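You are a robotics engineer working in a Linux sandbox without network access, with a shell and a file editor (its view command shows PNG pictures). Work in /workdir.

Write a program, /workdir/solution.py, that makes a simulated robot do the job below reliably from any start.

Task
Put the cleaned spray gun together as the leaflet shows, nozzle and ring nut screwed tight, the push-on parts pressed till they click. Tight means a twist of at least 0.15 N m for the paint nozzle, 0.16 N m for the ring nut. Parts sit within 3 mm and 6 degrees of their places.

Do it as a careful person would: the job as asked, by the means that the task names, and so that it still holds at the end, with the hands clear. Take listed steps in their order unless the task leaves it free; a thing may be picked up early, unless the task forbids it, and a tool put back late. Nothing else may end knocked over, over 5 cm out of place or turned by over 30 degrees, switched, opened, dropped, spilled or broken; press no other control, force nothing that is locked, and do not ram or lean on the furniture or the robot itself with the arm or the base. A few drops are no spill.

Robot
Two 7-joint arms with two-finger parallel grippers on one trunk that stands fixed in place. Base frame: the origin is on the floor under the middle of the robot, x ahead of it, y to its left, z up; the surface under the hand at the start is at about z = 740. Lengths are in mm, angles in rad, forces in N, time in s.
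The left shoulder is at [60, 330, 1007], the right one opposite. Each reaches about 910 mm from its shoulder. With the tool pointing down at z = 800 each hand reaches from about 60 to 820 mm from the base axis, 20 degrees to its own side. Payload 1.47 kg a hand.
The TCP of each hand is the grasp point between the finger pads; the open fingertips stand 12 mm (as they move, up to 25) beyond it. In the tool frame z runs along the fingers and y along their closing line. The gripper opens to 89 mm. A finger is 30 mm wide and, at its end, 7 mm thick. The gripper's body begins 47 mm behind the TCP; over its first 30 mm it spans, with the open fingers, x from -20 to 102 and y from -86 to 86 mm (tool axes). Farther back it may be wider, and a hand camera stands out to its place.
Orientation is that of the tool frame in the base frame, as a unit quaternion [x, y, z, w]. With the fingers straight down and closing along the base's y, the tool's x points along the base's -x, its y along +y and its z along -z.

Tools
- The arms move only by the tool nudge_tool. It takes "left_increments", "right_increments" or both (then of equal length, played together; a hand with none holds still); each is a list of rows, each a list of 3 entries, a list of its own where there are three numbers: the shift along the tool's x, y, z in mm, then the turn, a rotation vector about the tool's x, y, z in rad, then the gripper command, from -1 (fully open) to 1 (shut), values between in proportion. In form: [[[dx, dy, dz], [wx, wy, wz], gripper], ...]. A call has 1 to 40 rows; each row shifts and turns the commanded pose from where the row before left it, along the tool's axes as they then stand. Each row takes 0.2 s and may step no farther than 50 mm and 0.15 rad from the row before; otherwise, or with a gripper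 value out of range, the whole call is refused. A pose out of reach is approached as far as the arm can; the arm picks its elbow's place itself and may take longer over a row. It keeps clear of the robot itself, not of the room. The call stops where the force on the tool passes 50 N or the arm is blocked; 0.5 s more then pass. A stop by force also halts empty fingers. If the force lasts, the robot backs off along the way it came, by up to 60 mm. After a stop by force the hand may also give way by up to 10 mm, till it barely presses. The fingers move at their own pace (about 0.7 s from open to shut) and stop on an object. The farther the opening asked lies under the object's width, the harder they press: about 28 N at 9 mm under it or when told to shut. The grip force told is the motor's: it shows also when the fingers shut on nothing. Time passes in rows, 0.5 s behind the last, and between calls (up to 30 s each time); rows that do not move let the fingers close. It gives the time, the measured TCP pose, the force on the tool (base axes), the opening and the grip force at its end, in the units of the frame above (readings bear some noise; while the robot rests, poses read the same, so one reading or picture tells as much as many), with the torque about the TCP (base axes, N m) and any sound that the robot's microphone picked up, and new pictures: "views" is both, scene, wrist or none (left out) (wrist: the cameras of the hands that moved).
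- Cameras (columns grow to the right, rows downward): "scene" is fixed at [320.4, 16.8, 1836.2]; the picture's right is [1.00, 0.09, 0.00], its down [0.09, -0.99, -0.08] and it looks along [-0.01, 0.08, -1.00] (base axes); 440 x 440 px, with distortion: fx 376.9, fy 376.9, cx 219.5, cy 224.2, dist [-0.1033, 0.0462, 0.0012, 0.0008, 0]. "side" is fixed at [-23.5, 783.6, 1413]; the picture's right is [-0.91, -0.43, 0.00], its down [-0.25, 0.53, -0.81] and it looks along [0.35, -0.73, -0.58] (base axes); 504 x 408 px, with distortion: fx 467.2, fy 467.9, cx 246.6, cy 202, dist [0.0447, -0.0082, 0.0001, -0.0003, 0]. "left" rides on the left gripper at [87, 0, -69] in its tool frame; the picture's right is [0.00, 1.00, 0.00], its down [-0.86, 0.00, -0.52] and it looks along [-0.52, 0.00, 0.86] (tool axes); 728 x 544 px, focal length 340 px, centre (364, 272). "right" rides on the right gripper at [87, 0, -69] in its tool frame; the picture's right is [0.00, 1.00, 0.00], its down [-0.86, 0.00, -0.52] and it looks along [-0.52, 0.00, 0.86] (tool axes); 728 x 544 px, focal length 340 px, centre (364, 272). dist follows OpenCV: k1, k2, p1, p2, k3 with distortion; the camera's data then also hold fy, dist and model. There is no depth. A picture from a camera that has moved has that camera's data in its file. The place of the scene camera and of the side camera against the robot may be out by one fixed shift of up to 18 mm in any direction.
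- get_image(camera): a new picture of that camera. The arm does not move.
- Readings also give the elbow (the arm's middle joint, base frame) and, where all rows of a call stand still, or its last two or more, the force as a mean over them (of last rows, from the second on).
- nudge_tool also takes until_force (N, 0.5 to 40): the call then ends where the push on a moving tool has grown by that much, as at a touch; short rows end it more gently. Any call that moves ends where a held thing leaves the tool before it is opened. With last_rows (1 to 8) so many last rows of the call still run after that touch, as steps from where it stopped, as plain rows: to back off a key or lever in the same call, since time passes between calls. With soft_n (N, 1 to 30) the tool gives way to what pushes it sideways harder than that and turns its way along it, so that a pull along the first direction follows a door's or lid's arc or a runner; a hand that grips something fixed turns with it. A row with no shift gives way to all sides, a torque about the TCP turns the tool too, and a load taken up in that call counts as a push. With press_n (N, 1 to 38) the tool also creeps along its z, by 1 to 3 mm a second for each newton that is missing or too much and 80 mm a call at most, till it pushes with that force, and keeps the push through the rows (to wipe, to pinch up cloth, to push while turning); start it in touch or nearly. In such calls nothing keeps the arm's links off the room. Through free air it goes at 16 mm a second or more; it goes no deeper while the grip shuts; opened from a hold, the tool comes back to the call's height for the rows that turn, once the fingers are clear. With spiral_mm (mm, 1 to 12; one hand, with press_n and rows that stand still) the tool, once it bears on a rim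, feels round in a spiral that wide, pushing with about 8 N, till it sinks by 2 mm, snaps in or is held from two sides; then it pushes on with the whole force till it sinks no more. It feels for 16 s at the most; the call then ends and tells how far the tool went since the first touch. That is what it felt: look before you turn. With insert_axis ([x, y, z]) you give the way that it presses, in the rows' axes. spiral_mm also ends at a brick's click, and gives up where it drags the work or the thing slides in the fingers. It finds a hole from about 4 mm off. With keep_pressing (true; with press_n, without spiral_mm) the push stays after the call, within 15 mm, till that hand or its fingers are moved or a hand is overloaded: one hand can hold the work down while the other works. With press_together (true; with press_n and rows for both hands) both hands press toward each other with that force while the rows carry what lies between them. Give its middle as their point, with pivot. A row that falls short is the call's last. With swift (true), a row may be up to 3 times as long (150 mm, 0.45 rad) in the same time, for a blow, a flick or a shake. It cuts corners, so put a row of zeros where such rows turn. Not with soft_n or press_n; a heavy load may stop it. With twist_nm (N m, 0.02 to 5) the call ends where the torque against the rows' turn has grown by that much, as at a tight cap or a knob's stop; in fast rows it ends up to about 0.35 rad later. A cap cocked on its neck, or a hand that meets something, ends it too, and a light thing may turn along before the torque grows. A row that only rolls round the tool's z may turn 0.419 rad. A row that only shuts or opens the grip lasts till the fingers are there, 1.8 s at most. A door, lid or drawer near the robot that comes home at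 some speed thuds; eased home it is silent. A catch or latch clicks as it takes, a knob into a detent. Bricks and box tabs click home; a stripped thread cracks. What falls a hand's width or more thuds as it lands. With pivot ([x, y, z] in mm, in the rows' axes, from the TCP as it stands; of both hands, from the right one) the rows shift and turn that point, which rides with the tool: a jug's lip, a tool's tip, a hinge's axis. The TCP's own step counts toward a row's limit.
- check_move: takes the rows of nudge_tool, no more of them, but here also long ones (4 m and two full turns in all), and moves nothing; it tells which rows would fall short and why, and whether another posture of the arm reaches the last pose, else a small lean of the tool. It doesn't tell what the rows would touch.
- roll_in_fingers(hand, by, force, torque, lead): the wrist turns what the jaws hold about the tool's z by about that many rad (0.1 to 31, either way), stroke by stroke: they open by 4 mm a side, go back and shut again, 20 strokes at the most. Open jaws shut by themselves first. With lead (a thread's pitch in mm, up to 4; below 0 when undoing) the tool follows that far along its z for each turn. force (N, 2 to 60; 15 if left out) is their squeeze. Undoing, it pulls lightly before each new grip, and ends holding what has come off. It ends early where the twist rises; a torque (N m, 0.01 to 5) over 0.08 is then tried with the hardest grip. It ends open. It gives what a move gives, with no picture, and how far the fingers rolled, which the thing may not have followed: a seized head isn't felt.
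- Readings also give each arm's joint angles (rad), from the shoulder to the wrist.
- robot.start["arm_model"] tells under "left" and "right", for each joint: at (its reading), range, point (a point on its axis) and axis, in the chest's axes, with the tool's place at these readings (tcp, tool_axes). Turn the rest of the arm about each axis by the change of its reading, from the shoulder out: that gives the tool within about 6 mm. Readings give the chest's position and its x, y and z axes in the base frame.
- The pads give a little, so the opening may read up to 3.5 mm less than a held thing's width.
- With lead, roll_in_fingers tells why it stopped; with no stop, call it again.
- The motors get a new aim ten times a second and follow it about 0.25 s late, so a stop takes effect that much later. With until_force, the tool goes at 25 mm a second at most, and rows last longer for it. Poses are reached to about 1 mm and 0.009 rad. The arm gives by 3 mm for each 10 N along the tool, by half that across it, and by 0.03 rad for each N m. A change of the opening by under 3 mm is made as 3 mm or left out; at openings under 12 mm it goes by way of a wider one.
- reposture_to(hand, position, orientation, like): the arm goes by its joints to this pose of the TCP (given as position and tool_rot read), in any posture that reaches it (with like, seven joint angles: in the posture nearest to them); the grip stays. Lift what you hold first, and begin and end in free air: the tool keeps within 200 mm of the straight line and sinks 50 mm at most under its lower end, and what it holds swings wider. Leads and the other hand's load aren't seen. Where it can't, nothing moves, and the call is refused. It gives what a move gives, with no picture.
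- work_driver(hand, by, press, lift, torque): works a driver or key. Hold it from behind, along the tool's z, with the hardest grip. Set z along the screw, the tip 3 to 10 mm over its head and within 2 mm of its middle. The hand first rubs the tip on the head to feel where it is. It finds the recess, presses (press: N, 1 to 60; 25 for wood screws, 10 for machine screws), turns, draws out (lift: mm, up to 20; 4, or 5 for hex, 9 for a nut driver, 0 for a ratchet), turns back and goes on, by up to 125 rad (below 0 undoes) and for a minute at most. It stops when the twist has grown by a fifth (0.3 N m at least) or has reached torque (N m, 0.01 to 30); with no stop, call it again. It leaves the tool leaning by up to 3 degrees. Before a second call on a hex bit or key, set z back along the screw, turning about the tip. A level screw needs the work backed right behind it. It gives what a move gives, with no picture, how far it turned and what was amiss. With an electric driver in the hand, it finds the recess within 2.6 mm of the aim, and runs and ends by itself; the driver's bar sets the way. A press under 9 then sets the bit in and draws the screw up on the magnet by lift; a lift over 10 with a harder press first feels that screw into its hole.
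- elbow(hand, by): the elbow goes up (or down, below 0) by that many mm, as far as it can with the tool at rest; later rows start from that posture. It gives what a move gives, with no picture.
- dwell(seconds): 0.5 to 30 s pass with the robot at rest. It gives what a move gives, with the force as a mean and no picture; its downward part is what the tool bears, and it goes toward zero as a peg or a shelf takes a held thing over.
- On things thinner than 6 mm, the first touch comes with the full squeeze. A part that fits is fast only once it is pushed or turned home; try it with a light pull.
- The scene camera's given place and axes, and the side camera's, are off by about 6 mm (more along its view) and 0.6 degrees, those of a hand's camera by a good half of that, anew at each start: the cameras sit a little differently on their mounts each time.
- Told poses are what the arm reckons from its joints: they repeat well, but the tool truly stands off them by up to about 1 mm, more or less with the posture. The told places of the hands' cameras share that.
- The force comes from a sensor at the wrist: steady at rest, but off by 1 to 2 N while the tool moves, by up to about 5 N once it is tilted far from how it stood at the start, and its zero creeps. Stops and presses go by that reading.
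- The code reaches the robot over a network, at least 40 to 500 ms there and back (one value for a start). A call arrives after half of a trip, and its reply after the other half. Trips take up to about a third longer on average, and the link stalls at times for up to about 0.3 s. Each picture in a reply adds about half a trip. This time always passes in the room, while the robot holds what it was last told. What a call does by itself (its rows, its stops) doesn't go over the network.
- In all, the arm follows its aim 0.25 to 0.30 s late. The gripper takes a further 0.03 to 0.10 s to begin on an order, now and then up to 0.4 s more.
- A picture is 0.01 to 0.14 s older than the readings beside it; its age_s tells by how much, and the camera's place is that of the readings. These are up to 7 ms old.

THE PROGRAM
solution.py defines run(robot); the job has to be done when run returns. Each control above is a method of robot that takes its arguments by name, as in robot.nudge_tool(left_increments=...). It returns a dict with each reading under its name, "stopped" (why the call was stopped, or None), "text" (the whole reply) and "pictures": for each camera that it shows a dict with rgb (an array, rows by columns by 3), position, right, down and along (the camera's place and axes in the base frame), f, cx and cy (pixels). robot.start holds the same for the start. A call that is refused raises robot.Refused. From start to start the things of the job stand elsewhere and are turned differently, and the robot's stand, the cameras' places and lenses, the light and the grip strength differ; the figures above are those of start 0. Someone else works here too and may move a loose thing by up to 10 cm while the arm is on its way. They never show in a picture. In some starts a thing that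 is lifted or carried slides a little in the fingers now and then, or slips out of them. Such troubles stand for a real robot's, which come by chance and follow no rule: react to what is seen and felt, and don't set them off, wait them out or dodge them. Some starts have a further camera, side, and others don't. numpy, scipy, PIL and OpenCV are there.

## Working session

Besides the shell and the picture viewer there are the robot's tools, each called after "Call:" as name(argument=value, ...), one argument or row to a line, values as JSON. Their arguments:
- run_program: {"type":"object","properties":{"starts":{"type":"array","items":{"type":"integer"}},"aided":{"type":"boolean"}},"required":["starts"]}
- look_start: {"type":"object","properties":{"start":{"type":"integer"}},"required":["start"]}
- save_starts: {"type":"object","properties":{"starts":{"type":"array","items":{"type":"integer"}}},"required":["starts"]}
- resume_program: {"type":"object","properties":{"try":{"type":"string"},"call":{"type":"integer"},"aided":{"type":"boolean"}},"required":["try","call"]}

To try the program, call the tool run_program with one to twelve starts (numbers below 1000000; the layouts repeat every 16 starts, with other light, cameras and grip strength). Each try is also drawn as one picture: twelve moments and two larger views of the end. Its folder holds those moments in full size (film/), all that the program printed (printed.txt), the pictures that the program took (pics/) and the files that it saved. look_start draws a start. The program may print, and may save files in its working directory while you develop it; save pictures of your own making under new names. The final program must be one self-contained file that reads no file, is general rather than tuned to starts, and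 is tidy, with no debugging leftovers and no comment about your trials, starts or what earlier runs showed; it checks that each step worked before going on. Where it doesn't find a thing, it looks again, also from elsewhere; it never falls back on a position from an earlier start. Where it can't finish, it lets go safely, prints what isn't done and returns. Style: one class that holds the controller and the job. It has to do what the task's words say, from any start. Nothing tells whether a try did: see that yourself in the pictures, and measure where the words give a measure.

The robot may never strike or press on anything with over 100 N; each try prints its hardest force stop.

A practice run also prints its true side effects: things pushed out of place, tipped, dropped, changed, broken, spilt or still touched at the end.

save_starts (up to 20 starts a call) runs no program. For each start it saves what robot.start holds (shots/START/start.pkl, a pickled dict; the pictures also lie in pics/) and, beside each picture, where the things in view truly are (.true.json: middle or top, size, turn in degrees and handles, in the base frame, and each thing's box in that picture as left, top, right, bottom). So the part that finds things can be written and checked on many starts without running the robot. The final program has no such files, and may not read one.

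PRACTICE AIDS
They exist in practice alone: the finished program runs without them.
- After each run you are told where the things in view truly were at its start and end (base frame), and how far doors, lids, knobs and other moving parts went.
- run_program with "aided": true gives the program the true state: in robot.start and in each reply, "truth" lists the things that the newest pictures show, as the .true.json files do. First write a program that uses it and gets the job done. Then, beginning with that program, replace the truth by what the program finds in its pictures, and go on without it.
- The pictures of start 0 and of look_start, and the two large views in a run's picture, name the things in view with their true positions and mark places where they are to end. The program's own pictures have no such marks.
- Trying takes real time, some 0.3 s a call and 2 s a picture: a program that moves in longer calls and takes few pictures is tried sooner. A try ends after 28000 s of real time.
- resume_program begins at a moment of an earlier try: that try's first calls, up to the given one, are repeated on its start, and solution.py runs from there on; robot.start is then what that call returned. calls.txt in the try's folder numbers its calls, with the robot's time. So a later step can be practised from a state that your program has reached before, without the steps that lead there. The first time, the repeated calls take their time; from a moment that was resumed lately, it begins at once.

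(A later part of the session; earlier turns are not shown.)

```bash
cd /workdir && cat src/i_handling.py
```

```text
    # ------------------------------------------------------------ taking and holding

    def approach(self, hand, name, tool, width):
        """Come up to a grasp, looking at the part on the way; gives the grasp as the part really lies."""
        pose = planned = self.loose[name]
        views = [self.overlook(hand, middle_of(name, pose))]
        self.watch(views[0], pose[:3, 3])
        self.grip(hand, width)
        for back in (HOVER, 25):
            self.go(hand, self.route(hand, backed(tool, back)) if back == HOVER else [backed(tool, back)])
            views.append(self.look(hand))
            self.watch(views[-1], pose[:3, 3])
            cover = self.cover(name)
            starts = pose, sweep(PARTS[name].shape, pose, views, 7.5, cover)[0]
            found = [self.locate(name, start, views) for start in starts]
            if name not in ENDS_ALIKE and name not in DARK_BAND:
                other_way, score = self.locate(name, reversed_pose(name, found[1][0]), views)
                found.append((other_way, score - 0.02))
            self.loose[name] = max(found, key=lambda item: item[1] + overlap(name, item[0], views, cover) / 2)[0]
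            tool, pose = onto(pose, self.loose[name]) @ tool, self.loose[name]
            if norm(pose[:3, 3] - planned[:3, 3]) > 5 or angle_between(pose[:3, 2], planned[:3, 2]) > 0.15:
                raise Setback("it doesn't lie as planned")
        return tool

    def pick(self, name):
        """Take a loose part, if need be in a hold that only serves to lay it down another way."""
        stuck = self.lies_free(name) and self.times_missed(name, self.loose[name]) == 2
        plan = None if stuck else self.plan_pick(name)
        if plan:
            self.take(name, *plan)
        elif not self.make_way(name):
            self.miss(name, self.loose[name])
            raise Setback("there is no way to take it")

    def make_way(self, name):
        """Set aside what hems a part in, or drag the one or the other into the open; tells whether either was tried."""
        neighbours = self.neighbours(name)
        for other in neighbours:
            plan = self.plan_pick(other, aside=True)
            if plan:
                self.take(other, *plan)
                return True
        for part in [name] * self.lies_free(name) + neighbours:
            plan = self.plan_drag(part)
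            if plan:
                self.drag_out(part, *plan)
                return True
        return False

    def take(self, name, hand, tool, held, direct):
        """Grip a loose part as planned, and lift it."""
        part, pose, free = PARTS[name], self.loose[name], self.lies_free(name)
        self.loose[name] = tool @ held
        by_ends = abs(held[1, 2]) > 0.7
        width = (length_of(name) if by_ends else part.width) + 10
        lift = self.lift(name, tool, self.loose[name], packed(self.obstacles(name) + self.floor()))[1]
        if self.over_its_seat(name, self.loose[name]):
            self.take_over(hand)
            self.grip(hand, width)
            self.go(hand, self.route(hand, backed(tool, HOVER)) + [backed(tool, 20)])
        else:
            tool = self.approach(hand, name, tool, width)
        if name == GASKET and free and by_ends:    # it sags on its rim
            tool = backed(tool, -1.2 * (1 + self.times_missed(name, pose)))
        if not self.move(hand, [tool], 4, until_force=3) and norm((self.tool(hand) - tool)[:3, 3]) > 1.5:
            self.miss(name, self.loose[name])
            raise Setback("the fingers met something")
        if name == GASKET and not by_ends:    # lying flat, it holds only if its whole wall is gripped
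            self.touch_down(hand, 0.4)
        self.close_on(hand, name, held)
        self.tries = 3 * direct
        if not self.move(hand, [shifted(self.aim[hand], by) for by in lift], 3 if name == SEAL else 12):
            raise Setback("it can't be lifted")
        self.held_in(self.look(hand))

    def touch_down(self, hand, spare):
        """Lower the fingertips till they meet the bench, and lift them again by a little."""
        self.move(hand, [shifted(self.aim[hand], -7 * UP)], 0.6, until_force=2)
        self.look(hand)
        self.move(hand, [shifted(self.aim[hand], spare * UP)])

    def drag_out(self, name, hand, tool, by):
        """Draw a part that can't be gripped where it lies into the open, with the fingertips on top of it."""
        tool = shifted(tool, (self.approach(hand, name, tool, 0) - tool)[:3, 3])
        pose = self.loose[name]
        self.miss(name, pose)
        depth = np.ptp(apply(pose, skin(name))[:, 2])
        if not self.move(hand, [shifted(tool, 4 * UP), shifted(tool, -depth * UP)], 1.5, until_force=2):
            self.shift(hand, -2 * UP)
            print('   pressing', self.force(hand), self.aim[hand][2, 3] - tool[2, 3], by)
            self.move(hand, [shifted(self.aim[hand], by)], 3, until_force=15)
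            self.strayed[name] = shifted(pose, by)
        self.move(hand, [backed(self.aim[hand], 6), backed(self.aim[hand], RETREAT)], 5)

    def close_on(self, hand, name, held):
        """Grip a part and see how it sits, while the floor still vouches for its height."""
        part = PARTS[name]
        for width in (part.width - 4.5,) if name == SEAL else (part.width - 3, 0):
            self.grip(hand, width)
        view = self.look(hand)
        expected = inv(view["tool"]) @ self.loose[name]
        grip, axis = np.mean(part.zone) * UP, expected[:3, 2]
        middle = apply(expected, grip) * (1, 0, 1) + apply(held, grip) * (0, 1, 0)
        squared = axis * ((0, 1, 0) if abs(held[1, 2]) > 0.7 else (1, name == SEAL, 1))
        expected = frame(middle, swing(axis, squared)) @ frame(turn=turn_of(expected)) @ frame(-grip)
        cover = self.cover(name)
        pose = fit(part.shape, view["tool"] @ expected, [view], (1, 0.5, 0.05, 0.005, 0.005, 0.02), cover,
                   axes=view["tool"][:3, :3])
        pose = inv(view["tool"]) @ pose
        self.hold = Hold(name, pose, *self.in_fingers(name, pose, view, cover))
        del self.loose[name]
        self.check_grip()

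    def check_grip(self):
        """Give the held part up if it has left the fingers."""
        if self.width(self.hand) < 2.5 or self.reading[self.hand + "_grasp_force"] < 2:
            hold, self.hold = self.hold, None
            self.miss(hold.name, self.tool(self.hand) @ hold.pose)
            raise Setback("it isn't in the fingers")

    def in_fingers(self, name, guess, view, cover=()):
        """A held part's pose in the tool frame as one view gives it, and the view's support for that."""
        shape, axes = PARTS[name].shape, view["tool"][:3, :3]
        leeway = 2, 0.5, 2, 0.1 if name == SEAL else 0.01, 0.15, 0.1 if name == CAP else 0.02
        starts = view["tool"] @ guess, slide(shape, view["tool"] @ guess, view, 10, axes[:, 0], cover)[0]
        fits = [fit(shape, start, [view], leeway, cover, (5, 4, 3, 2, 1.5, 1.5), axes, starts[0]) for start in starts]
        return max(((inv(view["tool"]) @ pose, support(shape, pose, [view], cover)[0]) for pose in fits),
                   key=lambda item: item[1])

    def held_in(self, view):
        """Where the held part is; follows it if the view shows that it has slid in the fingers."""
        self.check_grip()
        hold = self.hold
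        name, part, cover = hold.name, PARTS[hold.name], self.cover(hold.name)
        stayed = support(part.shape, view["tool"] @ hold.seen, [view], cover)[0]
        seen, score = self.in_fingers(name, hold.seen, view, cover)

        def between_jaws(pose):
            return abs(middle_of(name, pose)[1] - middle_of(name, hold.seen)[1]) < 2

        if score < min(0.3, 0.7 * hold.score) and name != GASKET:
            grip = apply(hold.seen, np.mean(part.zone) * UP)
            guesses = [frame(grip + (x, 0, z), (0, turn, 0)) @ frame(-grip) @ hold.seen
                       for x in (-8, 0, 8) for z in (-8, 0, 8) for turn in radians(np.arange(-30, 31, 15))]
            slid = [slide(part.shape, view["tool"] @ guess, view, 14, view["tool"][:3, 0], cover) for guess in guesses]
            slid = [inv(view["tool"]) @ pose for pose, _ in sorted(slid, key=lambda item: -item[1])]
            fits = [self.in_fingers(name, pose, view, cover) for pose in islice(filter(between_jaws, slid), 4)]
            best = max(fits, key=lambda item: item[1], default=(seen, score))
            seen, score = best if best[1] > max(score + 0.12, 0.38) else (seen, score)
        print('   track stayed %.2f score %.2f' % (stayed, score))
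        if score > max(stayed + 0.06, hold.score / 2) and between_jaws(seen):
            self.hold = Hold(name, seen @ inv(hold.seen) @ hold.pose, seen, hold.score)
        return view["tool"] @ self.hold.pose

    def let_go(self, hand):
        """Open the fingers and draw back."""
        name, pose = self.hold.name, self.tool(hand) @ self.hold.pose
        self.grip(hand, max(PARTS[name].width, self.width(hand)) + (7 if name == GASKET else 9))
        self.hold, self.strayed[name] = None, pose
        self.move(hand, [backed(self.aim[hand], RETREAT)], 15)

    def lay_down(self, hand):
        """Set the held part down on a free spot."""
        name = self.hold.name
        spot = self.free_spot(hand, name)
        ways = (tool for _, tool in islice(self.layings(hand, name, self.hold.pose, spot), 12)
                if self.reachable(hand, self.route(hand, tool)))
        as_it_is = frame(turn=turn_of(self.aim[hand]))
        lowest = min(apply(as_it_is @ self.hold.pose, skin(name))[:, 2].min(), -30)
        tool = next(ways, shifted(as_it_is, spot - lowest * UP))
        self.travel(hand, shifted(tool, 25 * UP))
        pose = self.held_in(self.look(hand))
        gap = min(apply(pose, skin(name))[:, 2].min() - spot[2], 60)
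        self.move(hand, [shifted(self.aim[hand], -(gap + 15) * UP)], 1.5, until_force=3)
        self.let_go(hand)
        self.laid_down = True

    # ------------------------------------------------------------ putting on

    def seat_in(self, view, name, load):
        """The seat of a part as a view shows the gun; the stem's is wherever the spring has come to stand."""
        shape, cover = list(GUN), placed(GUN_REST, self.gun) + load
        for other, pose in self.fitted.items():
            if other == TUBE:
                shape += placed(PARTS[other].shape, PARTS[other].seat)
            else:
                cover += placed(PARTS[other].shape, pose)
        gun = fit(shape, self.gun, [view], (1, 1, 0.2, 0.002, 0.002, 0.002), cover, (4, 3, 2, 1.5))
        seat = gun @ PARTS[name].seat
        if name == "valve stem":
            top = apply(self.fitted["valve spring"], length_of("valve spring") * UP)
            seat = shifted(seat, (top - self.gun[:3, 3]) * (1, 1, 0))
        return seat

    def bring(self, hand):
        """Carry the held part to its seat's axis."""
        name, part = self.hold.name, PARTS[self.hold.name]
        axis = (self.gun @ part.seat)[:3, 2]
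        for _, tool in islice(self.seatings(hand, name, self.hold.pose), 12):
            goal = shifted(tool, (part.lead + 16 - part.short) * axis)
            if self.reachable(hand, self.route(hand, goal) + [tool, backed(tool, RETREAT + 15)]):
                return self.travel(hand, goal)
        self.lay_down(hand)
        raise Setback("it can't be put on as it is held")

    def line_up(self, hand):
        """Set the held part square to its seat and just clear of the gun; gives the seat."""
        name, part, planned = self.hold.name, PARTS[self.hold.name], self.hold.pose
        for _ in range(5):
            view = self.look(hand)
            pose = self.held_in(view)
            if angle_between(planned[:3, 2], self.hold.pose[:3, 2]) > 0.2 and name != SEAL:
                raise Setback("it has turned in the fingers")
            seat = self.seat_in(view, name, placed(part.shape, pose))
            goal = seat @ frame((0, 0, part.lead + 4))
            if name == GASKET:    # it is hung on a little high, so that the finger clears the flange
                goal = shifted(goal, max(PINCH[2, 3] + 0.5 - self.hold.pose[2, 3], 0.5) * -view["tool"][:3, 2])
            correction = onto(pose, goal)
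            if name == CAP:
                yaw = wrap(turn_of(inv(goal) @ correction @ pose)[2], np.pi)
                correction = goal @ frame(turn=-yaw * UP) @ inv(goal) @ correction
            self.go(hand, [correction @ self.aim[hand]])
            if norm(goal[:3, 3] - pose[:3, 3]) < 1.0:
                break
        return seat

    def height(self, hand, seat):
        """How far the held part is over its seat."""
        return (inv(seat) @ self.tool(hand) @ self.hold.pose)[2, 3]

    def insert(self, hand, seat):
        """Lead the held part in till it bears, feeling for the way where it lands on a rim; tells whether it is in."""
        name, part, axis = self.hold.name, PARTS[self.hold.name], seat[:3, 2]
        goal = shifted(self.aim[hand], (part.short - 2 - self.height(hand, seat)) * axis)
        self.move(hand, [goal], 1.0, until_force=3 if name == SEAL else 7)
        self.held_in(self.look(hand))
        if self.height(hand, seat) > part.guided:
            self.call("nudge_tool", **{hand + "_increments": self.rows(hand, [np.eye(4)] * 3)}, press_n=10,
                      spiral_mm=4, insert_axis=(-axis @ self.aim[hand][:3, :3]).tolist())
            pose = self.held_in(self.look(hand))
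            if name == TUBE:
                self.move(hand, [onto(pose, frame(pose[:3, 3], turn_of(seat))) @ self.aim[hand]], 2)
        print('   inserted to %.1f of' % self.height(hand, seat), part.guided, self.force(hand))
        x, y, height = (inv(seat) @ self.tool(hand) @ self.hold.pose)[:3, 3]
        return height <= part.guided and np.hypot(x, y) < 5.5

    def push(self, hand, way, force):
        """Push along a direction, step by step, till a click or the force is reached, and ease off."""
        start, at, unloaded = self.aim[hand], self.tool(hand)[:3, 3], self.force(hand)
        gone = 0.0
        for _ in range(25):
            pushing = (unloaded - self.force(hand)) @ way
            if self.clicked or pushing > force or gone > 9 or not self.shift(hand, 1.3 * way):
                break
            gone = (self.tool(hand)[:3, 3] - at) @ way
        print('   pushed %.1f' % gone, self.force(hand), self.clicked)
        self.move(hand, [shifted(start, (gone - 0.5) * way)], 5)

    def put_on(self, hand):
        """Put the held part on the gun and see that it sits there, or lay it down if this hold won't do."""
        name = self.hold.name
        if not self.tries:
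            return self.lay_down(hand)
        self.tries -= 1
        if name != SEAL:
            self.bring(hand)
        seat = self.line_up(hand)
        went_on = self.insert(hand, seat)
        if went_on and name in (TUBE, STRAINER):
            self.push(hand, -seat[:3, 2], 26)
            went_on = self.clicked or self.tries < 2
        if not went_on and not self.clicked:
            back = PARTS[name].lead + 12 - self.height(hand, seat)
            self.move(hand, [shifted(self.aim[hand], back * seat[:3, 2])], 5)
            raise Setback("it doesn't go on")
        self.let_go(hand)
        self.check_seat(hand, name, leeway_of(name))

    def on_seat(self, name, views):
        """The pose on or askew over its seat in which the views show a part best, their support, and the seat."""
        part, cover, coloured = PARTS[name], self.cover(name), TINTS[name] is not GREY and name not in DARK_BAND
        seat = self.seat_in(views[0], name, placed(part.shape, self.gun @ part.seat))
        play = 1.5 if name in SLACK else 0.4
        starts = [seat @ frame(height * UP) for height in np.arange(0, max(part.guided, leeway_of(name)) + 6, 3.0)]
        starts += [horns_found(seat, views)] if name == CAP else []
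        poses = [fit(part.shape, start, views, (play, play, 3, 0.04, 0.04, 0.1), cover, axes=seat[:3, :3])
                 for start in starts]
        for pose in askew(name, seat, views) if coloured and len(views) > 1 else []:
            for _ in range(2):
                pose = fit(part.shape, pose, views, (1.5, 1.5, 2, 0.1, 0.1, 0.1), cover)
            poses.append(pose)
        due = {"valve spring": 0.45, STRAINER: 0.1}.get(name, 0.6)
        scores = [support(part.shape, pose, views, cover)[0] - 0.003 * (inv(seat) @ pose)[2, 3]
                  - 0.8 * max(due - colour_share(name, pose, views, cover), 0) for pose in poses]
        return poses[np.argmax(scores)], max(scores), seat

    def check_seat(self, hand, name, leeway):
        """See that a part is on its seat, or no more than the leeway over it; in doubt, look from two more sides."""
        views = [self.look(hand)]
        while True:
            pose, score, seat = self.on_seat(name, views)
            miss = inv(seat) @ pose
            print('  seat', name, 'score %.2f height %.1f tilt %.1f' % (score, middle_of(name, miss)[2] - length_of(name) / 2, np.degrees(angle_between(miss[:3, 2], UP))), miss[:2, 3], 'yaw', np.degrees(turn_of(miss)[2]).round(1))
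            sits = is_seated(name, miss, leeway)
            if len(views) > 1 or sits and score > 0.42 and name != SEAL:
                break
            views += self.views_round(hand, middle_of(name, seat))
        self.fitted.pop(name, None)
        self.strayed.pop(name, None)
        if score > 0.3 and sits:
            self.fitted[name] = pose
            return
        (self.loose if score > 0.36 else self.strayed)[name] = pose
        raise Setback("it doesn't sit in its place")

    def views_round(self, hand, point):
        """Two slanting views of a point on the gun, from either side."""
        views = []
        for azimuth in self.bearing(hand, pointing_down(point, 0)) + radians([-65, 65]):
            tool = pointing_down(point, azimuth) @ frame((0, 0, -70))
            self.travel(hand, raised(tool, self.gun[2, 3] + 215))
            self.grip(hand, OPEN)
            views.append(self.look(hand))
        return views

    # ------------------------------------------------------------ the seal
    # A grip squashes it flat unless something stands in its hole, and then it keeps its shape.

    def pick_seal(self):
        """Take the seal on from where it is: from its peg to the bench, from there to the stem, then to its seat."""
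        pose = self.loose[SEAL]
        if self.over_its_seat(SEAL, pose):
            return self.pick(SEAL)
        middle = middle_of(SEAL, pose)
        floor = middle - distances(packed(self.floor()), middle[None], 30)[0] * UP
        cost, hand, tool = self.from_above(HANDS, SEAL, floor, 41)
        if cost < 50 and abs(pose[2, 2]) > 0.98 and middle[2] - floor[2] > 1 and not self.in_holder(SEAL, pose):
            self.thread_seal(hand, tool)
        elif cost < 50 or self.in_holder(SEAL, pose) or not self.neighbours(SEAL) or not self.make_way(SEAL):
            self.free_seal(pose)

    def free_seal(self, pose):
        """Move the seal to a level place near by, in a grip too light to squash it."""
        middle, axis = middle_of(SEAL, pose), pose[:3, 2] * np.sign(pose[2, 2])
        slope = axis if axis[2] < 0.98 else self.gun[:3, 0]
        _, hand, tool = self.from_above(HANDS, SEAL, middle - 3.5 * UP, 39, np.arctan2(slope[1], slope[0]) + (0, np.pi))
        self.approach(hand, SEAL, tool, 39)
        tool = shifted(tool, middle_of(SEAL, self.loose[SEAL]) - middle)
        solids, floor = packed(self.obstacles(SEAL) + placed(HOLDERS + SCREWS, self.gun)), packed(self.floor())
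        options = []
        for step in np.vstack([42 * circle(18), 65 * circle(18)]):
            around = (middle + step) * (1, 1, 0) + 22 * circle(18) + (self.gun[2, 3] + 40) * UP
            heights = 40 - distances(floor, around, 45)
            goal = shifted(tool, step + (self.gun[2, 3] + heights.max() + 5 - middle[2]) * UP)
            room = clearance(solids, [goal, shifted(tool, step / 2 + 12 * UP)], 41)
            options.append((min(crowding(room), 50) + 5 * np.ptp(heights) + norm(step) / 15, len(options), goal))
        goal = min(options)[2]
        self.move(hand, [tool], 4, until_force=3)
        asked = 31.0
        for _ in range(8):
            self.grip(hand, asked)
            force = self.reading[hand + "_grasp_force"]
            if 0.25 < force < 1.5:
                break
            asked += 0.25 if force > 1 else -0.3
            self.grip(hand, 37)
        lifted = shifted(self.aim[hand], 6 * UP)
        if self.move(hand, [lifted], 2):
            self.move(hand, [raised(goal, lifted[2, 3]), goal], 12)
        self.strayed[SEAL] = shifted(self.loose.pop(SEAL), self.tool(hand)[:3, 3] - tool[:3, 3])
        self.grip(hand, 39)
        self.move(hand, [backed(self.aim[hand], RETREAT)], 15)

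    def thread_seal(self, hand, tool):
        """Take the seal off the bench in a firm grip, and let it go round the tip of the stem."""
        middle = middle_of(SEAL, self.loose[SEAL])
        self.approach(hand, SEAL, tool, 41)
        tool = shifted(tool, middle_of(SEAL, self.loose[SEAL]) - middle)
        self.move(hand, [shifted(tool, 4 * UP)], 4, until_force=3)
        self.touch_down(hand, fingertip(SQUASHED) - fingertip(41) + 0.2)
        self.grip(hand, SQUASHED - 2.5)
        held = frame((0, 0, fingertip(SQUASHED)), (np.pi, 0, 0))
        self.hold, self.tries = Hold(SEAL, held, held, 0.0), 0
        del self.loose[SEAL]
        self.move(hand, [shifted(self.aim[hand], 10 * UP)], 2)
        self.check_grip()
        tip = apply(self.fitted["valve stem"], length_of("valve stem") * UP)
        tool = self.from_above([hand], SEAL, tip - 2.5 * UP, SQUASHED)[2]
        self.travel(hand, shifted(tool, 15 * UP))
        self.check_grip()
        self.move(hand, [tool], 3)
        self.let_go(hand)

    # ------------------------------------------------------------ making fast

    def over_seat(self, hand, name, height, width):
        """A tool pose whose fingers end at a height on the part's axis; beside a level axis they hang down."""
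        seat = self.gun @ PARTS[name].seat
        point, axis = apply(seat, height * UP), seat[:3, 2]
        if axis[2] < 0.5:
            return pointing_down(point + 15 * axis + (fingertip(width) - 7) * UP, np.arctan2(axis[1], axis[0]))
        return self.from_above([hand], name, point, width)[2]

    def press(self, hand, name, force):
        """Press a part home with the fingers."""
        axis, width = (self.gun @ PARTS[name].seat)[:3, 2], PUSH_ON[name]
        tool = self.over_seat(hand, name, length_of(name) + leeway_of(name) + 3, width)
        self.grip(hand, width)
        self.travel(hand, tool)
        self.look(hand)
        self.move(hand, [tool, shifted(tool, -(leeway_of(name) + 5) * axis)], 1.0, until_force=2.5)
        self.push(hand, -axis, force)
        self.move(hand, [shifted(self.aim[hand], 6 * axis)], 5)
        self.move(hand, [backed(self.aim[hand], RETREAT)], 15)
        self.grip(hand, max(width, PARTS[name].width + 9))

    def screw(self, hand, name):
        """Turn a threaded part down till it is tight."""
        part, pitch = PARTS[name], PITCH[name]
        height = (inv(self.gun @ part.seat) @ self.fitted[name])[2, 3]
        tool = self.over_seat(hand, name, height + max(part.ledge[0], 1.5), part.width + 14)
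        tool = shifted(tool, (fingertip(part.width) - fingertip(part.width + 14)) * UP)
        self.grip(hand, part.width + 14)
        self.travel(hand, backed(tool, RETREAT))
        seat = self.seat_in(self.look(hand), name, [])
        self.go(hand, [shifted(tool, seat[:3, 3] - (self.gun @ part.seat)[:3, 3])])
        tight = False
        for _ in range(3):
            reply = self.call("roll_in_fingers", hand=hand, by=14, force=15, torque=TIGHT, lead=pitch)
            tight = "rose to the torque" in str(reply["stopped"])
            if reply["stopped"]:
                break
        self.look(hand)
        self.opening[hand] = part.width + 14
        self.move(hand, [backed(self.aim[hand], RETREAT)], 15)
        if not tight:
            raise Setback("it doesn't get tight")

    def take_gasket_off(self, hand):
        """Draw the gasket to the spigot's end by its rim and take it by its faces, to go on the other way round."""
        seat, width = self.gun @ PARTS[GASKET].seat, 2 * radius_of(GASKET)
        axis, tool = seat[:3, 2], self.over_seat(hand, GASKET, 1.3, width)
        self.grip(hand, width + 10)
        self.travel(hand, backed(tool, RETREAT))
        for _ in range(4):
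            short = 9.3 - (inv(seat) @ self.on_seat(GASKET, [self.look(hand)])[0])[2, 3]
            print('   gasket short', short)
            if short < 1.2:
                break
            self.move(hand, [tool], 4, until_force=3)
            self.grip(hand, width - 3)
            self.move(hand, [shifted(self.aim[hand], short * axis)], 1.5, until_force=20)
            self.grip(hand, width + 10)
            self.move(hand, [backed(self.aim[hand], RETREAT), backed(tool, RETREAT)], 15)
        self.move(hand, [backed(self.aim[hand], 10)])
        tool = pointing_down(apply(seat, 14.2 * UP) + (PINCH[2, 3] - 0.9) * UP, np.arctan2(axis[0], -axis[1]))
        self.loose[GASKET] = tool @ PINCH
        self.grip(hand, 12)
        self.go(hand, [backed(tool, 25)])
        shift = self.seat_in(self.look(hand), GASKET, [])[:3, 3] - seat[:3, 3]
        self.go(hand, [shifted(backed(tool, 12), shift)])
        self.move(hand, [shifted(tool, shift)], 1.5, until_force=3)
        self.close_on(hand, GASKET, PINCH)
        self.tries = 3
        self.go(hand, [shifted(self.aim[hand], 12 * axis)])

    def make_fast(self, hand, name):
        """Click or screw a part home, as its kind asks; one that won't click is taken off again."""
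        if name == SEAL:
            self.press(hand, name, 6)
        elif name in PUSH_ON:
            for _ in range(2):
                if not self.clicked:
                    self.press(hand, name, 32)
            if not self.clicked:
                self.check_seat(hand, name, leeway_of(name))
                self.loose[name] = self.fitted.pop(name)
                if name == GASKET:
                    self.take_gasket_off(hand)
                raise Setback("it doesn't click")
        elif name in PITCH:
            self.screw(hand, name)
        else:
            return
        self.check_seat(hand, name, 2.0)
```

```bash
cd /workdir && cat src/h_planning.py src/f_bench.py
```

```text
    # ------------------------------------------------------------ planning

    def floor(self):
        return placed(TABLE + MATS + HOLDERS + GUN_REST[:1], self.gun)

    def obstacles(self, without=None):
        shape = placed(hull(GUN[:4]) + GUN_REST[1:] + NEIGHBOURS, self.gun) + self.leaflet
        for name, pose in {**self.loose, **self.fitted}.items():
            if name != without:
                shape += placed(hull(PARTS[name].shape), pose)
        return shape

    def awkwardness(self, hand, tool):
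        """A cost for a leaning tool, a wrist near its stop or the shoulder, a reach across, and a pose that failed."""
        lean = lean_of(tool)
        twist = np.degrees(abs(wrap(lean_and_azimuth(tool)[1] - self.bearing(hand, tool))))
        folded = 280 - norm(self.wrist(hand, tool))
        failed = sum(other == hand and norm(old[:3, 3] - tool[:3, 3]) < 70 and norm(turn_of(inv(old) @ tool)) < 0.35
                     for other, old in self.failed)
        return (lean / 12 + (lean / 35) ** 2 + twist / 300 + (max(twist - 110, 0) / 25) ** 2 + 3 * failed
                + max(overreach(hand, tool[:3, 3]) + 50, 0) / 150 + (max(folded, 0) / 35) ** 2)

    def seatings(self, hand, name, held):
        """Yield (cost, tool pose) for letting go of a held part on the gun, cheapest first."""
        part = PARTS[name]
        seat = self.gun @ part.seat @ frame((0, 0, part.short))
        poses = [seat, seat @ frame(turn=np.pi * UP)] if name == CAP else spun(seat)
        tools = [pose @ inv(held) for pose in poses]
        solids = packed(self.obstacles(name) + self.floor())

        def cost(tool):
            way = [shifted(tool, back * seat[:3, 2]) for back in (16 if name == GASKET else 5, part.lead + 15)]
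            return crowding(clearance(solids, way + [backed(tool, RETREAT)], part.width + 8)), tool

        return cheapest([(self.awkwardness(hand, tool), tool) for tool in tools if lean_of(tool) < 100], cost)

    def free_spot(self, hand, name):
        """A level place on the bench with room all round, not too far across for a hand nor too near the trunk."""
        spots = apply(self.gun, [(x, y, 0) for x in range(-160, 121, 20) for y in range(-320, 401, 20)])
        around = (spots[:, None] + (length_of(name) / 2 + 25) * circle(12) + 40 * UP).reshape(-1, 3)
        heights = 40 - distances(packed(self.floor()), around, 45).reshape(len(spots), -1)
        room = distances(packed(self.obstacles(name) + placed(HOLDERS, self.gun)), spots + 20 * UP, 90)
        way = (0.03 * norm(spots - self.gun[:3, 3], axis=1) + 0.3 * np.maximum(overreach(hand, spots) - 120, 0)
               + 0.3 * np.maximum(370 - spots[:, 0], 0))
        best = (room - 50 * np.ptp(heights, axis=1) - way).argmax()
        return spots[best] + heights[best].max() * UP

    def layings(self, hand, name, held, spot):
        """Yield (cost, tool pose) for setting a held part down at a spot, as near to its seat's bearing as may be."""
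        part = PARTS[name]
        radius, length = radius_of(name), length_of(name)
        poses = [frame(spot + radius * UP, (0, 0, yaw)) @ frame(turn=(np.pi / 2, 0, 0)) @ frame(-length / 2 * UP)
                 for yaw in radians(np.arange(0, 360, 45))] if name != SEAL else []
        poses += [frame(spot)] if name not in (GASKET, TUBE) else []
        solids, floor = packed(self.obstacles(name) + placed(HOLDERS, self.gun)), packed(self.floor())
        seat_axis, options = (self.gun @ part.seat)[:3, 2], []
        for pose in poses:
            guess = (14 if self.laid_down else 2) * angle_between(pose[:3, 2], seat_axis)
            if seat_axis[2] - pose[2, 2] > 0.5:    # it will have to be taken slantwise, from its top end
                again = pointing_down(spot + 10 * UP, np.arctan2(-pose[1, 2], -pose[0, 2]), 0.8)
                guess += min(crowding(clearance(solids, [backed(again, 25), backed(again, 70)], part.width + 10)), 6)
            tools = [turned_pose @ inv(held) for turned_pose in spun(pose)]
            options += [(guess + self.awkwardness(hand, tool), tool) for tool in tools if tool[2, 2] < -0.45]

        def cost(tool):
            fall = max(spot[2] - apply(tool, fingertip_edges(part.width))[:, 2].min() - 0.5, 0)
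            tool = shifted(tool, fall * UP)    # the fingers may reach the bench a little before a small part does
            if fall > 9 or clearance(floor, [shifted(tool, UP)], part.width + 6) < 0:
                return np.inf, None
            return fall + crowding(clearance(solids, [tool, backed(tool, RETREAT)], part.width + 10)), tool

        return cheapest(options, cost)

    def lift(self, name, tool, pose, solids):
        """The cost and the shifts of the freest way to lift a part: off its seat, or up and back along the tool."""
        if self.over_its_seat(name, pose):
            seat = self.gun @ PARTS[name].seat
            return 0, [max(PARTS[name].lead + 6 - (inv(seat) @ pose)[2, 3], 3) * seat[:3, 2]]
        load, ways = apply(pose, skin(name))[::5], []
        for rise in (12, 3, 25):
            shifts = [rise * UP - back * tool[:3, 2] for back in (0, 10, 20, 35, 55)]
            gap = distances(solids, (load + np.array(shifts)[:, None]).reshape(-1, 3), 2).min()
            room = clearance(solids, [shifted(tool, by) for by in shifts[1:]], PARTS[name].width)
            room = min(room, max(6 + 2 * gap, 1.5))
            ways.append((crowding(room), len(ways), shifts[::4]))
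            if room > 7:
                break
        return min(ways)[::2]

    def grasps(self, name, direct):
        """Yield (cost, (hand, grasp, hold, goal)) for a loose part, best first; goal: on the gun if direct."""
        part, pose = PARTS[name], self.loose[name]
        shape = self.obstacles(name) + ([] if self.in_holder(name, pose) else placed(HOLDERS, self.gun))
        solids, floor, everything = packed(shape), packed(self.floor()), packed(shape + self.floor())
        middle = middle_of(name, pose)[None]
        spots = {} if direct else {hand: self.free_spot(hand, name) for hand in HANDS}

        @lru_cache(None)
        def onward(hand, held):
            held = np.reshape(held, (4, 4))
            goals = self.seatings(hand, name, held) if direct else self.layings(hand, name, held, spots[hand])
            return next(goals, (np.inf, None))

        def cost(option):
            hand, slant, turned_pose = option
            index = firmest_hold(name, turned_pose, slant, everything, direct)
            if index is None:
                return np.inf, None
            held, firmness = holds(name, slant)[0][index], holds(name, slant)[1][index]
            tool = turned_pose @ inv(held)
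            hover = backed(tool, HOVER)
            way = [backed(tool, by) for by in (0, 20, 40)] + [shifted(hover, up * UP) for up in (0, 40, 80, 140)]
            extra = crowding(clearance(solids, way, part.width + 10))
            if extra == np.inf or clearance(floor, [backed(tool, 4)], part.width + 10) < 1:
                return np.inf, None
            extra += self.lift(name, tool, turned_pose, everything)[0]
            extra += 8 * (1 - firmness) + 3 * hidden(shape, middle, (hover @ MOUNT)[:3, 3])[0]
            extra += 30 * ((tool @ MOUNT)[2, 3] < middle[0, 2] + 20)
            held = inv(tool) @ pose if name == CAP else held
            further, goal = onward(hand, tuple(held.flat))
            return extra + further, (hand, tool, held, goal)

        options = []
        for slant in (0, 180, 30, 38) if name == GASKET else range(-90, 91, 15) if direct else range(-180, 180, 15):
            for turned_pose in spun(pose):
                tool = turned_pose @ inv(holds(name, slant)[0][0])
                if lean_of(tool) < 62:
                    options += [(self.awkwardness(hand, tool), (hand, slant, turned_pose)) for hand in HANDS]
        return cheapest(options, cost)

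    def plan_pick(self, name, aside=False):
        """The hand, its pose and its hold for taking a part, and whether that hold is to put it on the gun; or None."""
        limits = (40, 55, 60) if self.laid_down or name == SEAL else (16, 30, 60)
        for direct, limit in [(False, 55)] if aside else zip((True, False, True), limits):
            for cost, (hand, tool, held, goal) in islice(self.grasps(name, direct), 25):
                if cost > limit:
                    break
                self.take_over(hand)
                hover = backed(tool, HOVER)
                way = [raised(hover, HIGH), hover, tool, raised(tool, HIGH), raised(goal, HIGH), goal]
                if self.reachable(hand, way + [backed(goal, RETREAT + 15)]):
                    return hand, tool, held, direct
        cost, hand, tool = self.any_grip(name)
        return (hand, tool, inv(tool) @ self.loose[name], False) if cost < 50 else None

    def handiest(self, hands, name, tools, width):
        """The cost, hand and pose of the best of some (cost, tool pose) pairs that is in reach."""
        solids, floor = packed(self.obstacles(name)), packed(self.floor())
        options = []
        for cost, tool in tools:
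            cost += min(crowding(clearance(solids, [shifted(tool, 3 * UP)], width)), 99)
            cost += 99 * (clearance(floor, [shifted(tool, UP)], width) < 0)
            options += [(cost + self.awkwardness(hand, tool), hand, tool) for hand in hands]
        options.sort(key=lambda option: option[0])
        for cost, hand, tool in options[:12]:
            self.take_over(hand)
            if cost > 50 or self.reachable(hand, [raised(tool, HIGH), tool]):
                return cost, hand, tool
        return min(options, key=lambda option: option[0], default=(np.inf, None, None))

    def from_above(self, hands, name, point, width, azimuths=radians(np.arange(0, 360, 15)), leans=((0, 0, 0),)):
        """The cost, hand and pose of the handiest tool whose fingers are lowest at a point."""
        tools = []
        for azimuth, lean in product(azimuths, leans):
            tool = frame(turn=lean) @ pointing_down((0, 0, 0), azimuth)
            tips = apply(tool, fingertip_edges(width))
            tools.append((0, shifted(tool, point - tips[tips[:, 2] < tips[:, 2].min() + 1].mean(0))))
        return self.handiest(hands, name, tools, width)

    def any_grip(self, name):
        """The cost, hand and pose for carrying a part into the open: from above if it stands, else by its ends."""
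        pose, floor, width = self.loose[name], packed(self.floor()), length_of(name) + 10
        if abs(pose[2, 2]) > 0.98 and name not in (SEAL, GASKET):
            point = apply(pose, np.mean(PARTS[name].zone) * UP) - 3 * UP
            return self.from_above(HANDS, name, point, PARTS[name].width + 10)
        if abs(pose[2, 2]) > 0.3 or width > OPEN:
            return np.inf, None, None
        along = np.arctan2(pose[1, 2], pose[0, 2])
        tips = np.vstack([fingertip_edges(length_of(name)), fingertip_edges(width)])
        places = np.array(list(product(range(-22, 23), [0], range(-8, 5))))
        outside = norm(np.maximum(np.stack([abs(places[:, 0]) - 11, 4 - places[:, 2]]), 0), axis=0)
        order = [i for i in np.argsort(outside) if outside[i] < radius_of(name) + 1]
        tools = []
        for side, lean in product((-1, 1), radians(np.arange(-60, 61, 10))):
            turn = frame(middle_of(name, pose), along * UP) @ frame(turn=(lean, 0, 0))
            tool = backed(turn @ pointing_down((0, 0, 0), side * np.pi / 2), fingertip(length_of(name)))
            clear = (i for i in order if distances(floor, apply(tool, tips + places[i]), 2).min() > 1.2)
            tools += [(2 * outside[i], tool @ frame(places[i])) for i in islice(clear, 1)]
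        return self.handiest(HANDS, name, tools, width)

    def way_out(self, name, tool):
        """The level shift that drags a part farthest from what hems it in, or None."""
        points = apply(self.loose[name], skin(name))
        middle, floor = points.mean(0), packed(self.floor())
        steps = [(kind, at, figures) for kind, at, figures in self.floor()
                 if apply(at, bounds(kind, figures)[1])[2] > points[:, 2].min() + 3]
        solids = packed(self.obstacles(name) + steps)
        ways = []
        for by in 45 * circle(16):
            gaps = [distances(solids, points + share * by, 20).min() for share in np.linspace(0, 1, 6)]
            if (min(gaps) > min(gaps[0], 2) - 0.2 and distances(floor, middle[None] + 2 * by, 50)[0] < 50
                    and clearance(solids, [shifted(tool, by / 2), shifted(tool, by)], 0) > 2):
                ways.append((gaps[-1] + distances(solids, middle[None] + by + 90 * UP, 150)[0] / 2, len(ways), by))
        return max(ways, default=[None])[-1]

    def plan_drag(self, name):
        """The hand, its pose on the crest of a part or on its most open side, and the shift to drag it by; or None."""
        points = apply(self.loose[name], skin(name))
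        room = distances(packed(self.obstacles(name)), points, 90)
        for side in (room >= room.min(), room > room.max() - 8):
            crest = side & (points[:, 2] > points[side, 2].max() - 1)
            top = (points[crest].mean(0) + points[crest][room[crest].argmax()]) / 2
            cost, hand, tool = self.from_above(HANDS, name, top, 0, leans=np.vstack([0 * UP, 0.45 * circle(8)]))
            by = self.way_out(name, tool) if cost < 50 else None
            if by is not None:
                return hand, tool, by
        return None

    def neighbours(self, name):
        """The loose parts that may be in the way of fingers that reach for a part, nearest first."""
        own = packed(placed(PARTS[name].shape, self.loose[name]))
        gaps = {other: distances(own, apply(pose, skin(other)), 40).min() for other, pose in self.loose.items()
                if other not in (name, SEAL) and self.lies_free(other)}
        return sorted((other for other in gaps if gaps[other] < 40), key=gaps.get)

    def route(self, hand, goal):
        """Waypoints to a goal, by the lowest height at which the hand and its load clear everything."""
        start, hold = self.aim[hand], self.hold
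        solids = packed(self.obstacles() + self.floor())
        load = apply(hold.pose, surface(PARTS[hold.name].shape, 6)) if hold else np.zeros((1, 3))

        def room(tool):
            return clearance(solids, [tool], self.width(hand), distances(solids, apply(tool, load), 15).min())

        needed = min(room(start), room(goal)) - 1
        for height in TABLE_HEIGHT + np.arange(135, 340, 25):
            waypoints = [raised(start, height), raised(goal, height), goal]
            if all(room(tool) >= needed for tool in self.path(hand, waypoints, 25, 0.2)):
                break
        return waypoints

    def take_over(self, hand):
        """Give the work to a hand, unwound if its wrist has bent over, and get the other out of its way."""
        self.park(HANDS[hand == "left"])
        if self.reading[hand + "_joint angles"][5] < 0 and not self.hold:
            self.park(hand)
        self.hand = hand

    def go(self, hand, waypoints):
        """Move through free air; an empty hand that falls short is sent to its parking place, to set out afresh."""
        if not self.move(hand, waypoints, 40):
            self.failed.append((hand, waypoints[-1]))
            if not self.reading["stopped"] and not self.hold:
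                self.move(hand, [backed(self.aim[hand], 30)], 15)
                self.park(hand)
            raise Setback("the hand didn't get there")

    def travel(self, hand, goal):
        """Go to a pose by a clear route; where the arm falls short, it sets out afresh from its parking place."""
        self.take_over(hand)
        if not self.move(hand, self.route(hand, goal), 40):
            if self.reading["stopped"]:
                raise Setback("the hand was stopped on its way")
            self.park(hand)
            self.go(hand, self.route(hand, goal))

    # ------------------------------------------------------------ the gun

    def find_gun(self, view):
        guesses = [frame(spot, yaw * UP) @ frame((0, y, 0)) for spot in teal_spots(view)
                   for yaw in radians([0, -15, 15, -30, 30]) for y in (-50, 0, 50)]
        return stand_on_table(GUN + GUN_REST, guesses, view)

    def find_leaflet(self, view):
        """Find the leaflet that stands behind the gun, to keep clear of it."""
        guesses = [self.gun @ frame((x, y, 0), yaw * UP) for x in (120, 180, 240) for y in range(-150, 101, 50)
                   for yaw in radians(np.arange(-24, 25, 4))]
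        pose, score = stand_on_table(LEAFLET, guesses, view)
        self.leaflet = placed(LEAFLET_ROOM, pose) if score > 0.3 else []

    def calibrate(self, hand):
        """Look at the gun from round about, to learn where it stands and how the camera sits on its mount."""
        sightings, forward = [], []
        ahead = self.bearing(hand, pointing_down(self.gun[:3, 3], 0))
        goals = [pointing_down(self.gun[:3, 3] + (0, y, 215), 0, LOOKING) for y in (-110, 110)]
        goals += [pointing_down(self.gun[:3, 3] + 195 * UP, ahead + azimuth, lean) @ frame((40 * lean, 0, 0)) for
                  azimuth, lean in radians([(0, 0), (60, 25), (120, 0), (120, 25), (-60, 25), (-120, 0), (-120, 25)])]
        for goal in goals:
            self.move(hand, [goal])
            view = self.look(hand)
            forward.append(self.bias[hand][2] / view["told"][2, 2])
            pose = slide(GUN, self.gun, view, 24, cover=placed(GUN_REST, self.gun))[0]
            pose = fit(GUN, pose, [view], (10, 10, 10, 0.03, 0.03, 0.03), placed(GUN_REST, pose),
                       (6, 4, 3, 2, 1.5, 1.5))
            if support(GUN, pose, [view], placed(GUN_REST, pose))[0] > 0.35:
                sightings.append((view["told"], inv(view["pose"]) @ pose))
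        if len(sightings) < 4:
            raise Setback("the gun isn't seen clearly")
        self.camera[hand] = MOUNT @ frame(np.median(forward) * UP)
        self.correction[hand], gun = hand_eye(sightings, self.gun)
        return gun
```

```bash
cd /workdir && cat src/e_controller.py src/d_grasps.py
```

```text
class Hold(NamedTuple):
    """A part in the fingers; poses are in the tool frame."""
    name: str
    pose: np.ndarray
    seen: np.ndarray    # as a picture alone gives it, less surely along the line of sight
    score: float        # how well that picture agreed


class Setback(Exception):
    """A step didn't work out."""


class Assembler:
    """Drives both arms and puts the spray gun together."""

    def __init__(self, robot):
        self.robot = robot
        self.reading = dict(robot.start)
        self.arm_model = robot.start["arm_model"]
        self.bias = {hand: np.zeros(3) for hand in HANDS}
        self.aim = {hand: self.tool(hand) for hand in HANDS}
        self.opening = {hand: OPEN for hand in HANDS}
        self.camera = {hand: MOUNT for hand in HANDS}
        self.correction = {hand: np.eye(4) for hand in HANDS}
        self.offset = {hand: np.zeros(3) for hand in HANDS}
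        self.grey = {hand: np.float32([128, 128, 128]) for hand in HANDS}
        self.parked = set()
        self.hand = "left"      # the hand at work
        self.hold = None
        self.tries = 0          # how often the part may yet be offered to the gun in this hold
        self.clicked = self.laid_down = False
        self.gun = None
        self.leaflet = []
        self.loose = {}         # poses of the parts on the bench
        self.strayed = {}       # where the missing ones were last known
        self.sought = set()     # those of them that the last search didn't find
        self.doubted = []       # the parts that have seemed moved of late
        self.misses = []        # and the places at which the fingers have missed them
        self.failed = []        # hands and their poses that haven't worked for this part
        self.vain_searches = 0
        self.fitted = {}        # poses of the parts on the gun
        self.done = []

    # ------------------------------------------------------------ readings

    def call(self, name, **arguments):
        """Call a control of the robot, keep its readings and listen for a click."""
        try:
            reply = getattr(self.robot, name)(**arguments)
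        except self.robot.Refused as refusal:
            raise Setback(f"{name} was refused: {refusal}") from refusal
        self.reading.update(reply)
        self.clicked |= any(sound in str(reply.get("heard")) for sound in ("snap", "click"))
        return reply

    def tool(self, hand):
        turn = Rotation.from_quat(self.reading[hand + "_tool_rot"]).as_rotvec()
        return frame(self.reading[hand + "_position"] + self.bias[hand], turn)

    def width(self, hand):
        return self.reading[hand + "_grip_width"]

    def force(self, hand):
        return np.array(self.reading[hand + "_contact_force"])

    def look(self, hand):
        """A view from the hand's camera, whose pose also gives the best reading of the tool's."""
        picture = self.call("get_image", camera=hand)["pictures"][hand]
        view = make_view(picture, self.offset[hand], self.camera[hand], self.correction[hand], self.width(hand))
        view["tints"] = tints(view, self.grey[hand])
        self.aim[hand] = view["tool"]
        self.bias[hand] = view["tool"][:3, 3] - self.reading[hand + "_position"]
        return view

    # ------------------------------------------------------------ motion

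    def wrist(self, hand, tool):
        """Where the wrist is, from the shoulder."""
        return apply(tool, (0, 0, -247)) - self.arm_model[hand]["point"][0] - self.reading["chest position"]

    def bearing(self, hand, tool):
        x, y, _ = self.wrist(hand, tool)
        return np.arctan2(y, x)

    def grip_command(self, hand):
        return float(np.clip(1 - 2 * self.opening[hand] / OPEN, -1, 1))

    def path(self, hand, waypoints, step, turn_step):
        """Poses through the waypoints, turning the way round that keeps the wrist off its stop."""
        wrist = np.sign(self.arm_model[hand]["axis"][6][2]) * self.reading[hand + "_joint angles"][6]
        poses = [self.aim[hand]]
        for goal in waypoints:
            start = poses[-1]
            (lean0, azimuth0), (lean1, azimuth1) = lean_and_azimuth(start), lean_and_azimuth(goal)
            swept = wrap(self.bearing(hand, goal) - self.bearing(hand, start))
            turn = wrap(azimuth1 - azimuth0)
            if abs(turn) > 0.3:
                turn = wrap(wrist + turn - swept) - wrist + swept
            wrist += turn - swept
            shift = goal[:3, 3] - start[:3, 3]
            count = int(np.ceil(max(norm(shift) / step, (abs(turn) + norm(lean1 - lean0)) / turn_step, 0.5)))
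            poses += [frame(start[:3, 3] + t * shift, lean0 + t * (lean1 - lean0))
                      @ pointing_down((0, 0, 0), azimuth0 + t * turn) for t in np.arange(1, count + 1) / count]
            if count > 2 and goal is not waypoints[-1]:
                poses.append(goal)
        return poses

    def rows(self, hand, poses):
        changes = [inv(a) @ b for a, b in zip(poses, poses[1:])]
        return [[change[:3, 3].tolist(), turn_of(change).tolist(), self.grip_command(hand)] for change in changes]

    def reachable(self, hand, waypoints):
        rows = self.rows(hand, self.path(hand, waypoints, 150.0, 0.5))
        try:
            return "every row is in reach" in self.robot.check_move(**{hand + "_increments": rows})["text"]
        except self.robot.Refused:
            return False

    def move(self, hand, waypoints, step=45.0, **options):
        """Go through the waypoints; tells whether the hand got to the last."""
        self.parked.discard(hand)
        for _ in range(3):
            rows = self.rows(hand, self.path(hand, waypoints, step, 0.14))
            for first in range(0, len(rows), 40):
                reply = self.call("nudge_tool", **{hand + "_increments": rows[first:first + 40]}, **options)
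                if reply["stopped"]:
                    break
            if self.hold or "left the tool" not in str(reply["stopped"]):
                break
            self.aim[hand] = self.tool(hand)
        goal, tool = waypoints[-1], self.tool(hand)
        miss = inv(goal) @ tool
        arrived = not reply["stopped"] and norm(miss[:3, 3]) < 6 and norm(turn_of(miss)) < 0.04
        self.aim[hand] = goal if arrived else tool
        return arrived

    def shift(self, hand, by):
        """One step of the commanded pose, which the hand needn't follow; tells whether it ran to its end."""
        poses = self.aim[hand], shifted(self.aim[hand], by)
        stopped = self.call("nudge_tool", **{hand + "_increments": self.rows(hand, poses)})["stopped"]
        self.aim[hand] = self.tool(hand) if stopped else poses[1]
        return not stopped or not self.hold and "left the tool" in stopped

    def grip(self, hand, width):
        self.opening[hand] = width
        self.call("nudge_tool", **{hand + "_increments": self.rows(hand, [np.eye(4)] * 2)})
        return self.width(hand)

    def reposture(self, hand, position, lean=0.0):
        """Go to a pose high over the table; by the joints if there is a way, for a raised elbow and a free wrist."""
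        goal = pointing_down(position, 0.0, lean)
        sense = np.sign(self.arm_model[hand]["axis"][0][2])
        like = [sense * self.bearing(hand, goal), -0.7, 0.0, 2.4, 0.0, 1.2, 0.0]
        for _ in range(2):
            with suppress(Setback):
                self.call("reposture_to", hand=hand, position=list(map(float, position)), like=like,
                          orientation=Rotation.from_matrix(goal[:3, :3]).as_quat().tolist())
                break
            self.move(hand, [goal])
        self.aim[hand] = self.tool(hand)
        self.parked.discard(hand)

    def park(self, hand):
        if hand not in self.parked:
            self.move(hand, [raised(self.aim[hand], 1070)])
            self.reposture(hand, (380, 420 if hand == "left" else -400, 1090))
            self.parked.add(hand)


# ---------------------------------------------------------------- ways for a part to lie and to be held

@lru_cache(None)
def attitudes(name):
    """Poses about its middle in which a part may lie: on either end, propped up, or on its side."""
    ends = [0] if name in ENDS_ALIKE else [0, np.pi]
    turns = [frame(turn=tilt) @ frame(turn=(end, 0, 0)) for end in ends
             for tilt in ((0, 0, 0), (0.3, 0, 0), (-0.3, 0, 0), (0, 0.3, 0), (0, -0.3, 0))]
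    if radius_of(name) > length_of(name):
        turns += [frame(turn=tilt * way) for tilt in (0.7, 1.1) for way in circle(12)]
    step = 7.5 if name == TUBE else 15
    dips = {"paint nozzle": (0, 0.45), "valve stem": (-0.15, 0.2)}.get(name, (0,))
    turns += [frame(turn=yaw * UP) @ frame(turn=(np.pi / 2 + dip, 0, 0))
              for yaw in radians(np.arange(0, 180 * len(ends), step)) for dip in dips]
    return [turn @ frame(-length_of(name) / 2 * UP) for turn in turns]


@lru_cache(None)
def leanings(name):
    """Poses about its middle in which a part may lean on something: with its axis any way."""
    step = 8 if name == TUBE else 15
    tilts = radians(np.arange(step, 91 if name in ENDS_ALIKE else 180, step))
    return [frame(turn=tilt * way) @ frame(-length_of(name) / 2 * UP)
            for tilt in tilts for way in circle(int(360 / step * np.sin(tilt)) + 2)]


@lru_cache(None)
def holds(name, slant):
    """Poses of a part in the tool frame, its axis slanted towards the camera, firmest first.

    Gives the poses, their firmness (1 is full), and whether each serves to set the part down and to put it on.
    """
    if name == GASKET:    # by its faces, with the camera to either side, or slantwise by its wall
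        by_faces = slant in (0, 180)
        pose = (frame(turn=radians(slant) * UP) @ PINCH if by_faces
                else frame((-15, 0, fingertip(8)), (0, -radians(slant), 0)) @ inv(WALL))
        return pose[None], np.ones(1), np.array([[True, by_faces]])
    part = PARTS[name]
    sin, cos = np.sin(radians(slant)), np.cos(radians(slant))
    middle = np.mean(part.zone)
    along = np.linspace(*part.zone, 25) - middle
    length = part.zone[1] - part.zone[0]
    across, depth = [grid.reshape(-1, 1) for grid in np.meshgrid(np.arange(-18.0, 19), np.arange(-12, 16.1, 0.5))]
    inside = np.clip(np.minimum(15 - abs(across + along * sin), depth + along * cos - 0.5), 0, 3) / 3
    firmness = np.minimum(inside.mean(1) * length / min(length, 9), 1)
    offside = abs(((across + along * sin) * inside).sum(1)) / np.maximum(inside.sum(1), 1e-9)
    merit = firmness + 0.1 * inside.mean(1) - 0.002 * offside - 0.0005 * depth[:, 0]
    x, z = np.array([(x, 0) for x in range(-15, 16)] + [(x, z) for x in (-15, 15) for z in range(1, 60)]).T
    heights, sideways = middle + (x - across) * sin + (z - depth) * cos, (x - across) * cos - (z - depth) * sin
    over = ((heights >= part.ledge[0]) | (abs(sideways) > part.ledge[1])).all(1)
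    serves = np.stack([(heights > 1.2).all(1) | (abs(slant) > 60 or name == SEAL), over], 1)
    order = [i for i in np.argsort(-merit) if firmness[i] > 0.2]
    poses = np.tile(frame(turn=(0, -radians(slant), 0)) @ frame((0, 0, middle), (np.pi, 0, 0)), (len(order), 1, 1))
    poses[:, 0, 3] += across[order, 0]
    poses[:, 2, 3] += fingertip(part.width) - depth[order, 0]
    return poses, firmness[order], serves[order]


def firmest_hold(name, pose, slant, floor, direct):
    """Which of the holds is the firmest that keeps the fingers off the floor and, if direct, off the gun."""
    part = PARTS[name]
    poses, _, serves = holds(name, slant)
    allowed = np.flatnonzero(serves[:, int(direct)])
    tips = np.vstack([fingertip_edges(part.width), fingertip_edges(part.width + 10)])
    tools = pose @ inv(poses[allowed])
    while len(allowed):
        gaps = distances(floor, apply(tools[0], tips), 2)
        if gaps.min() > 1.2:
            return allowed[0]
        still = distances(floor, apply(tools[0], tips[gaps.argmin()]) + tools[:, :3, 3] - tools[0, :3, 3], 2) > 1.2
        still[0] = False
        allowed, tools = allowed[still], tools[still]
    return None


def spun(pose, step=15):
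    """The pose turned about its own axis in steps, beginning with its y level."""
    level = np.cross(UP, pose[:3, 2]) if abs(pose[2, 2]) < 0.995 else np.array([0.0, 1.0, 0.0])
    first = np.arctan2(-level @ pose[:3, 0], level @ pose[:3, 1])
    return [pose @ frame(turn=(0, 0, first + spin)) for spin in radians(np.arange(0, 360, step))]


def lean_of(tool):
    return np.degrees(angle_between(tool[:3, 2], -UP))


def overreach(hand, points):
    """How far points lie on the other hand's side."""
    return points[..., 1] * (-1 if hand == "left" else 1)


def crowding(room):
    """The cost of passing this near to things."""
    return max(8 - room, 0) ** 2 / 6 if room > 1 else np.inf


def cheapest(options, true_cost):
    """Yield (cost, option) in order of true cost, which is worked out late and is never under the guessed one."""
    queue = [(guess, index, False, option) for index, (guess, option) in enumerate(options)]
    heapq.heapify(queue)
    while queue:
        cost, index, known, option = heapq.heappop(queue)
        if known:
            yield cost, option
            continue
        extra, option = true_cost(option)
        if extra < np.inf:
            heapq.heappush(queue, (cost + extra, index, True, option))
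```

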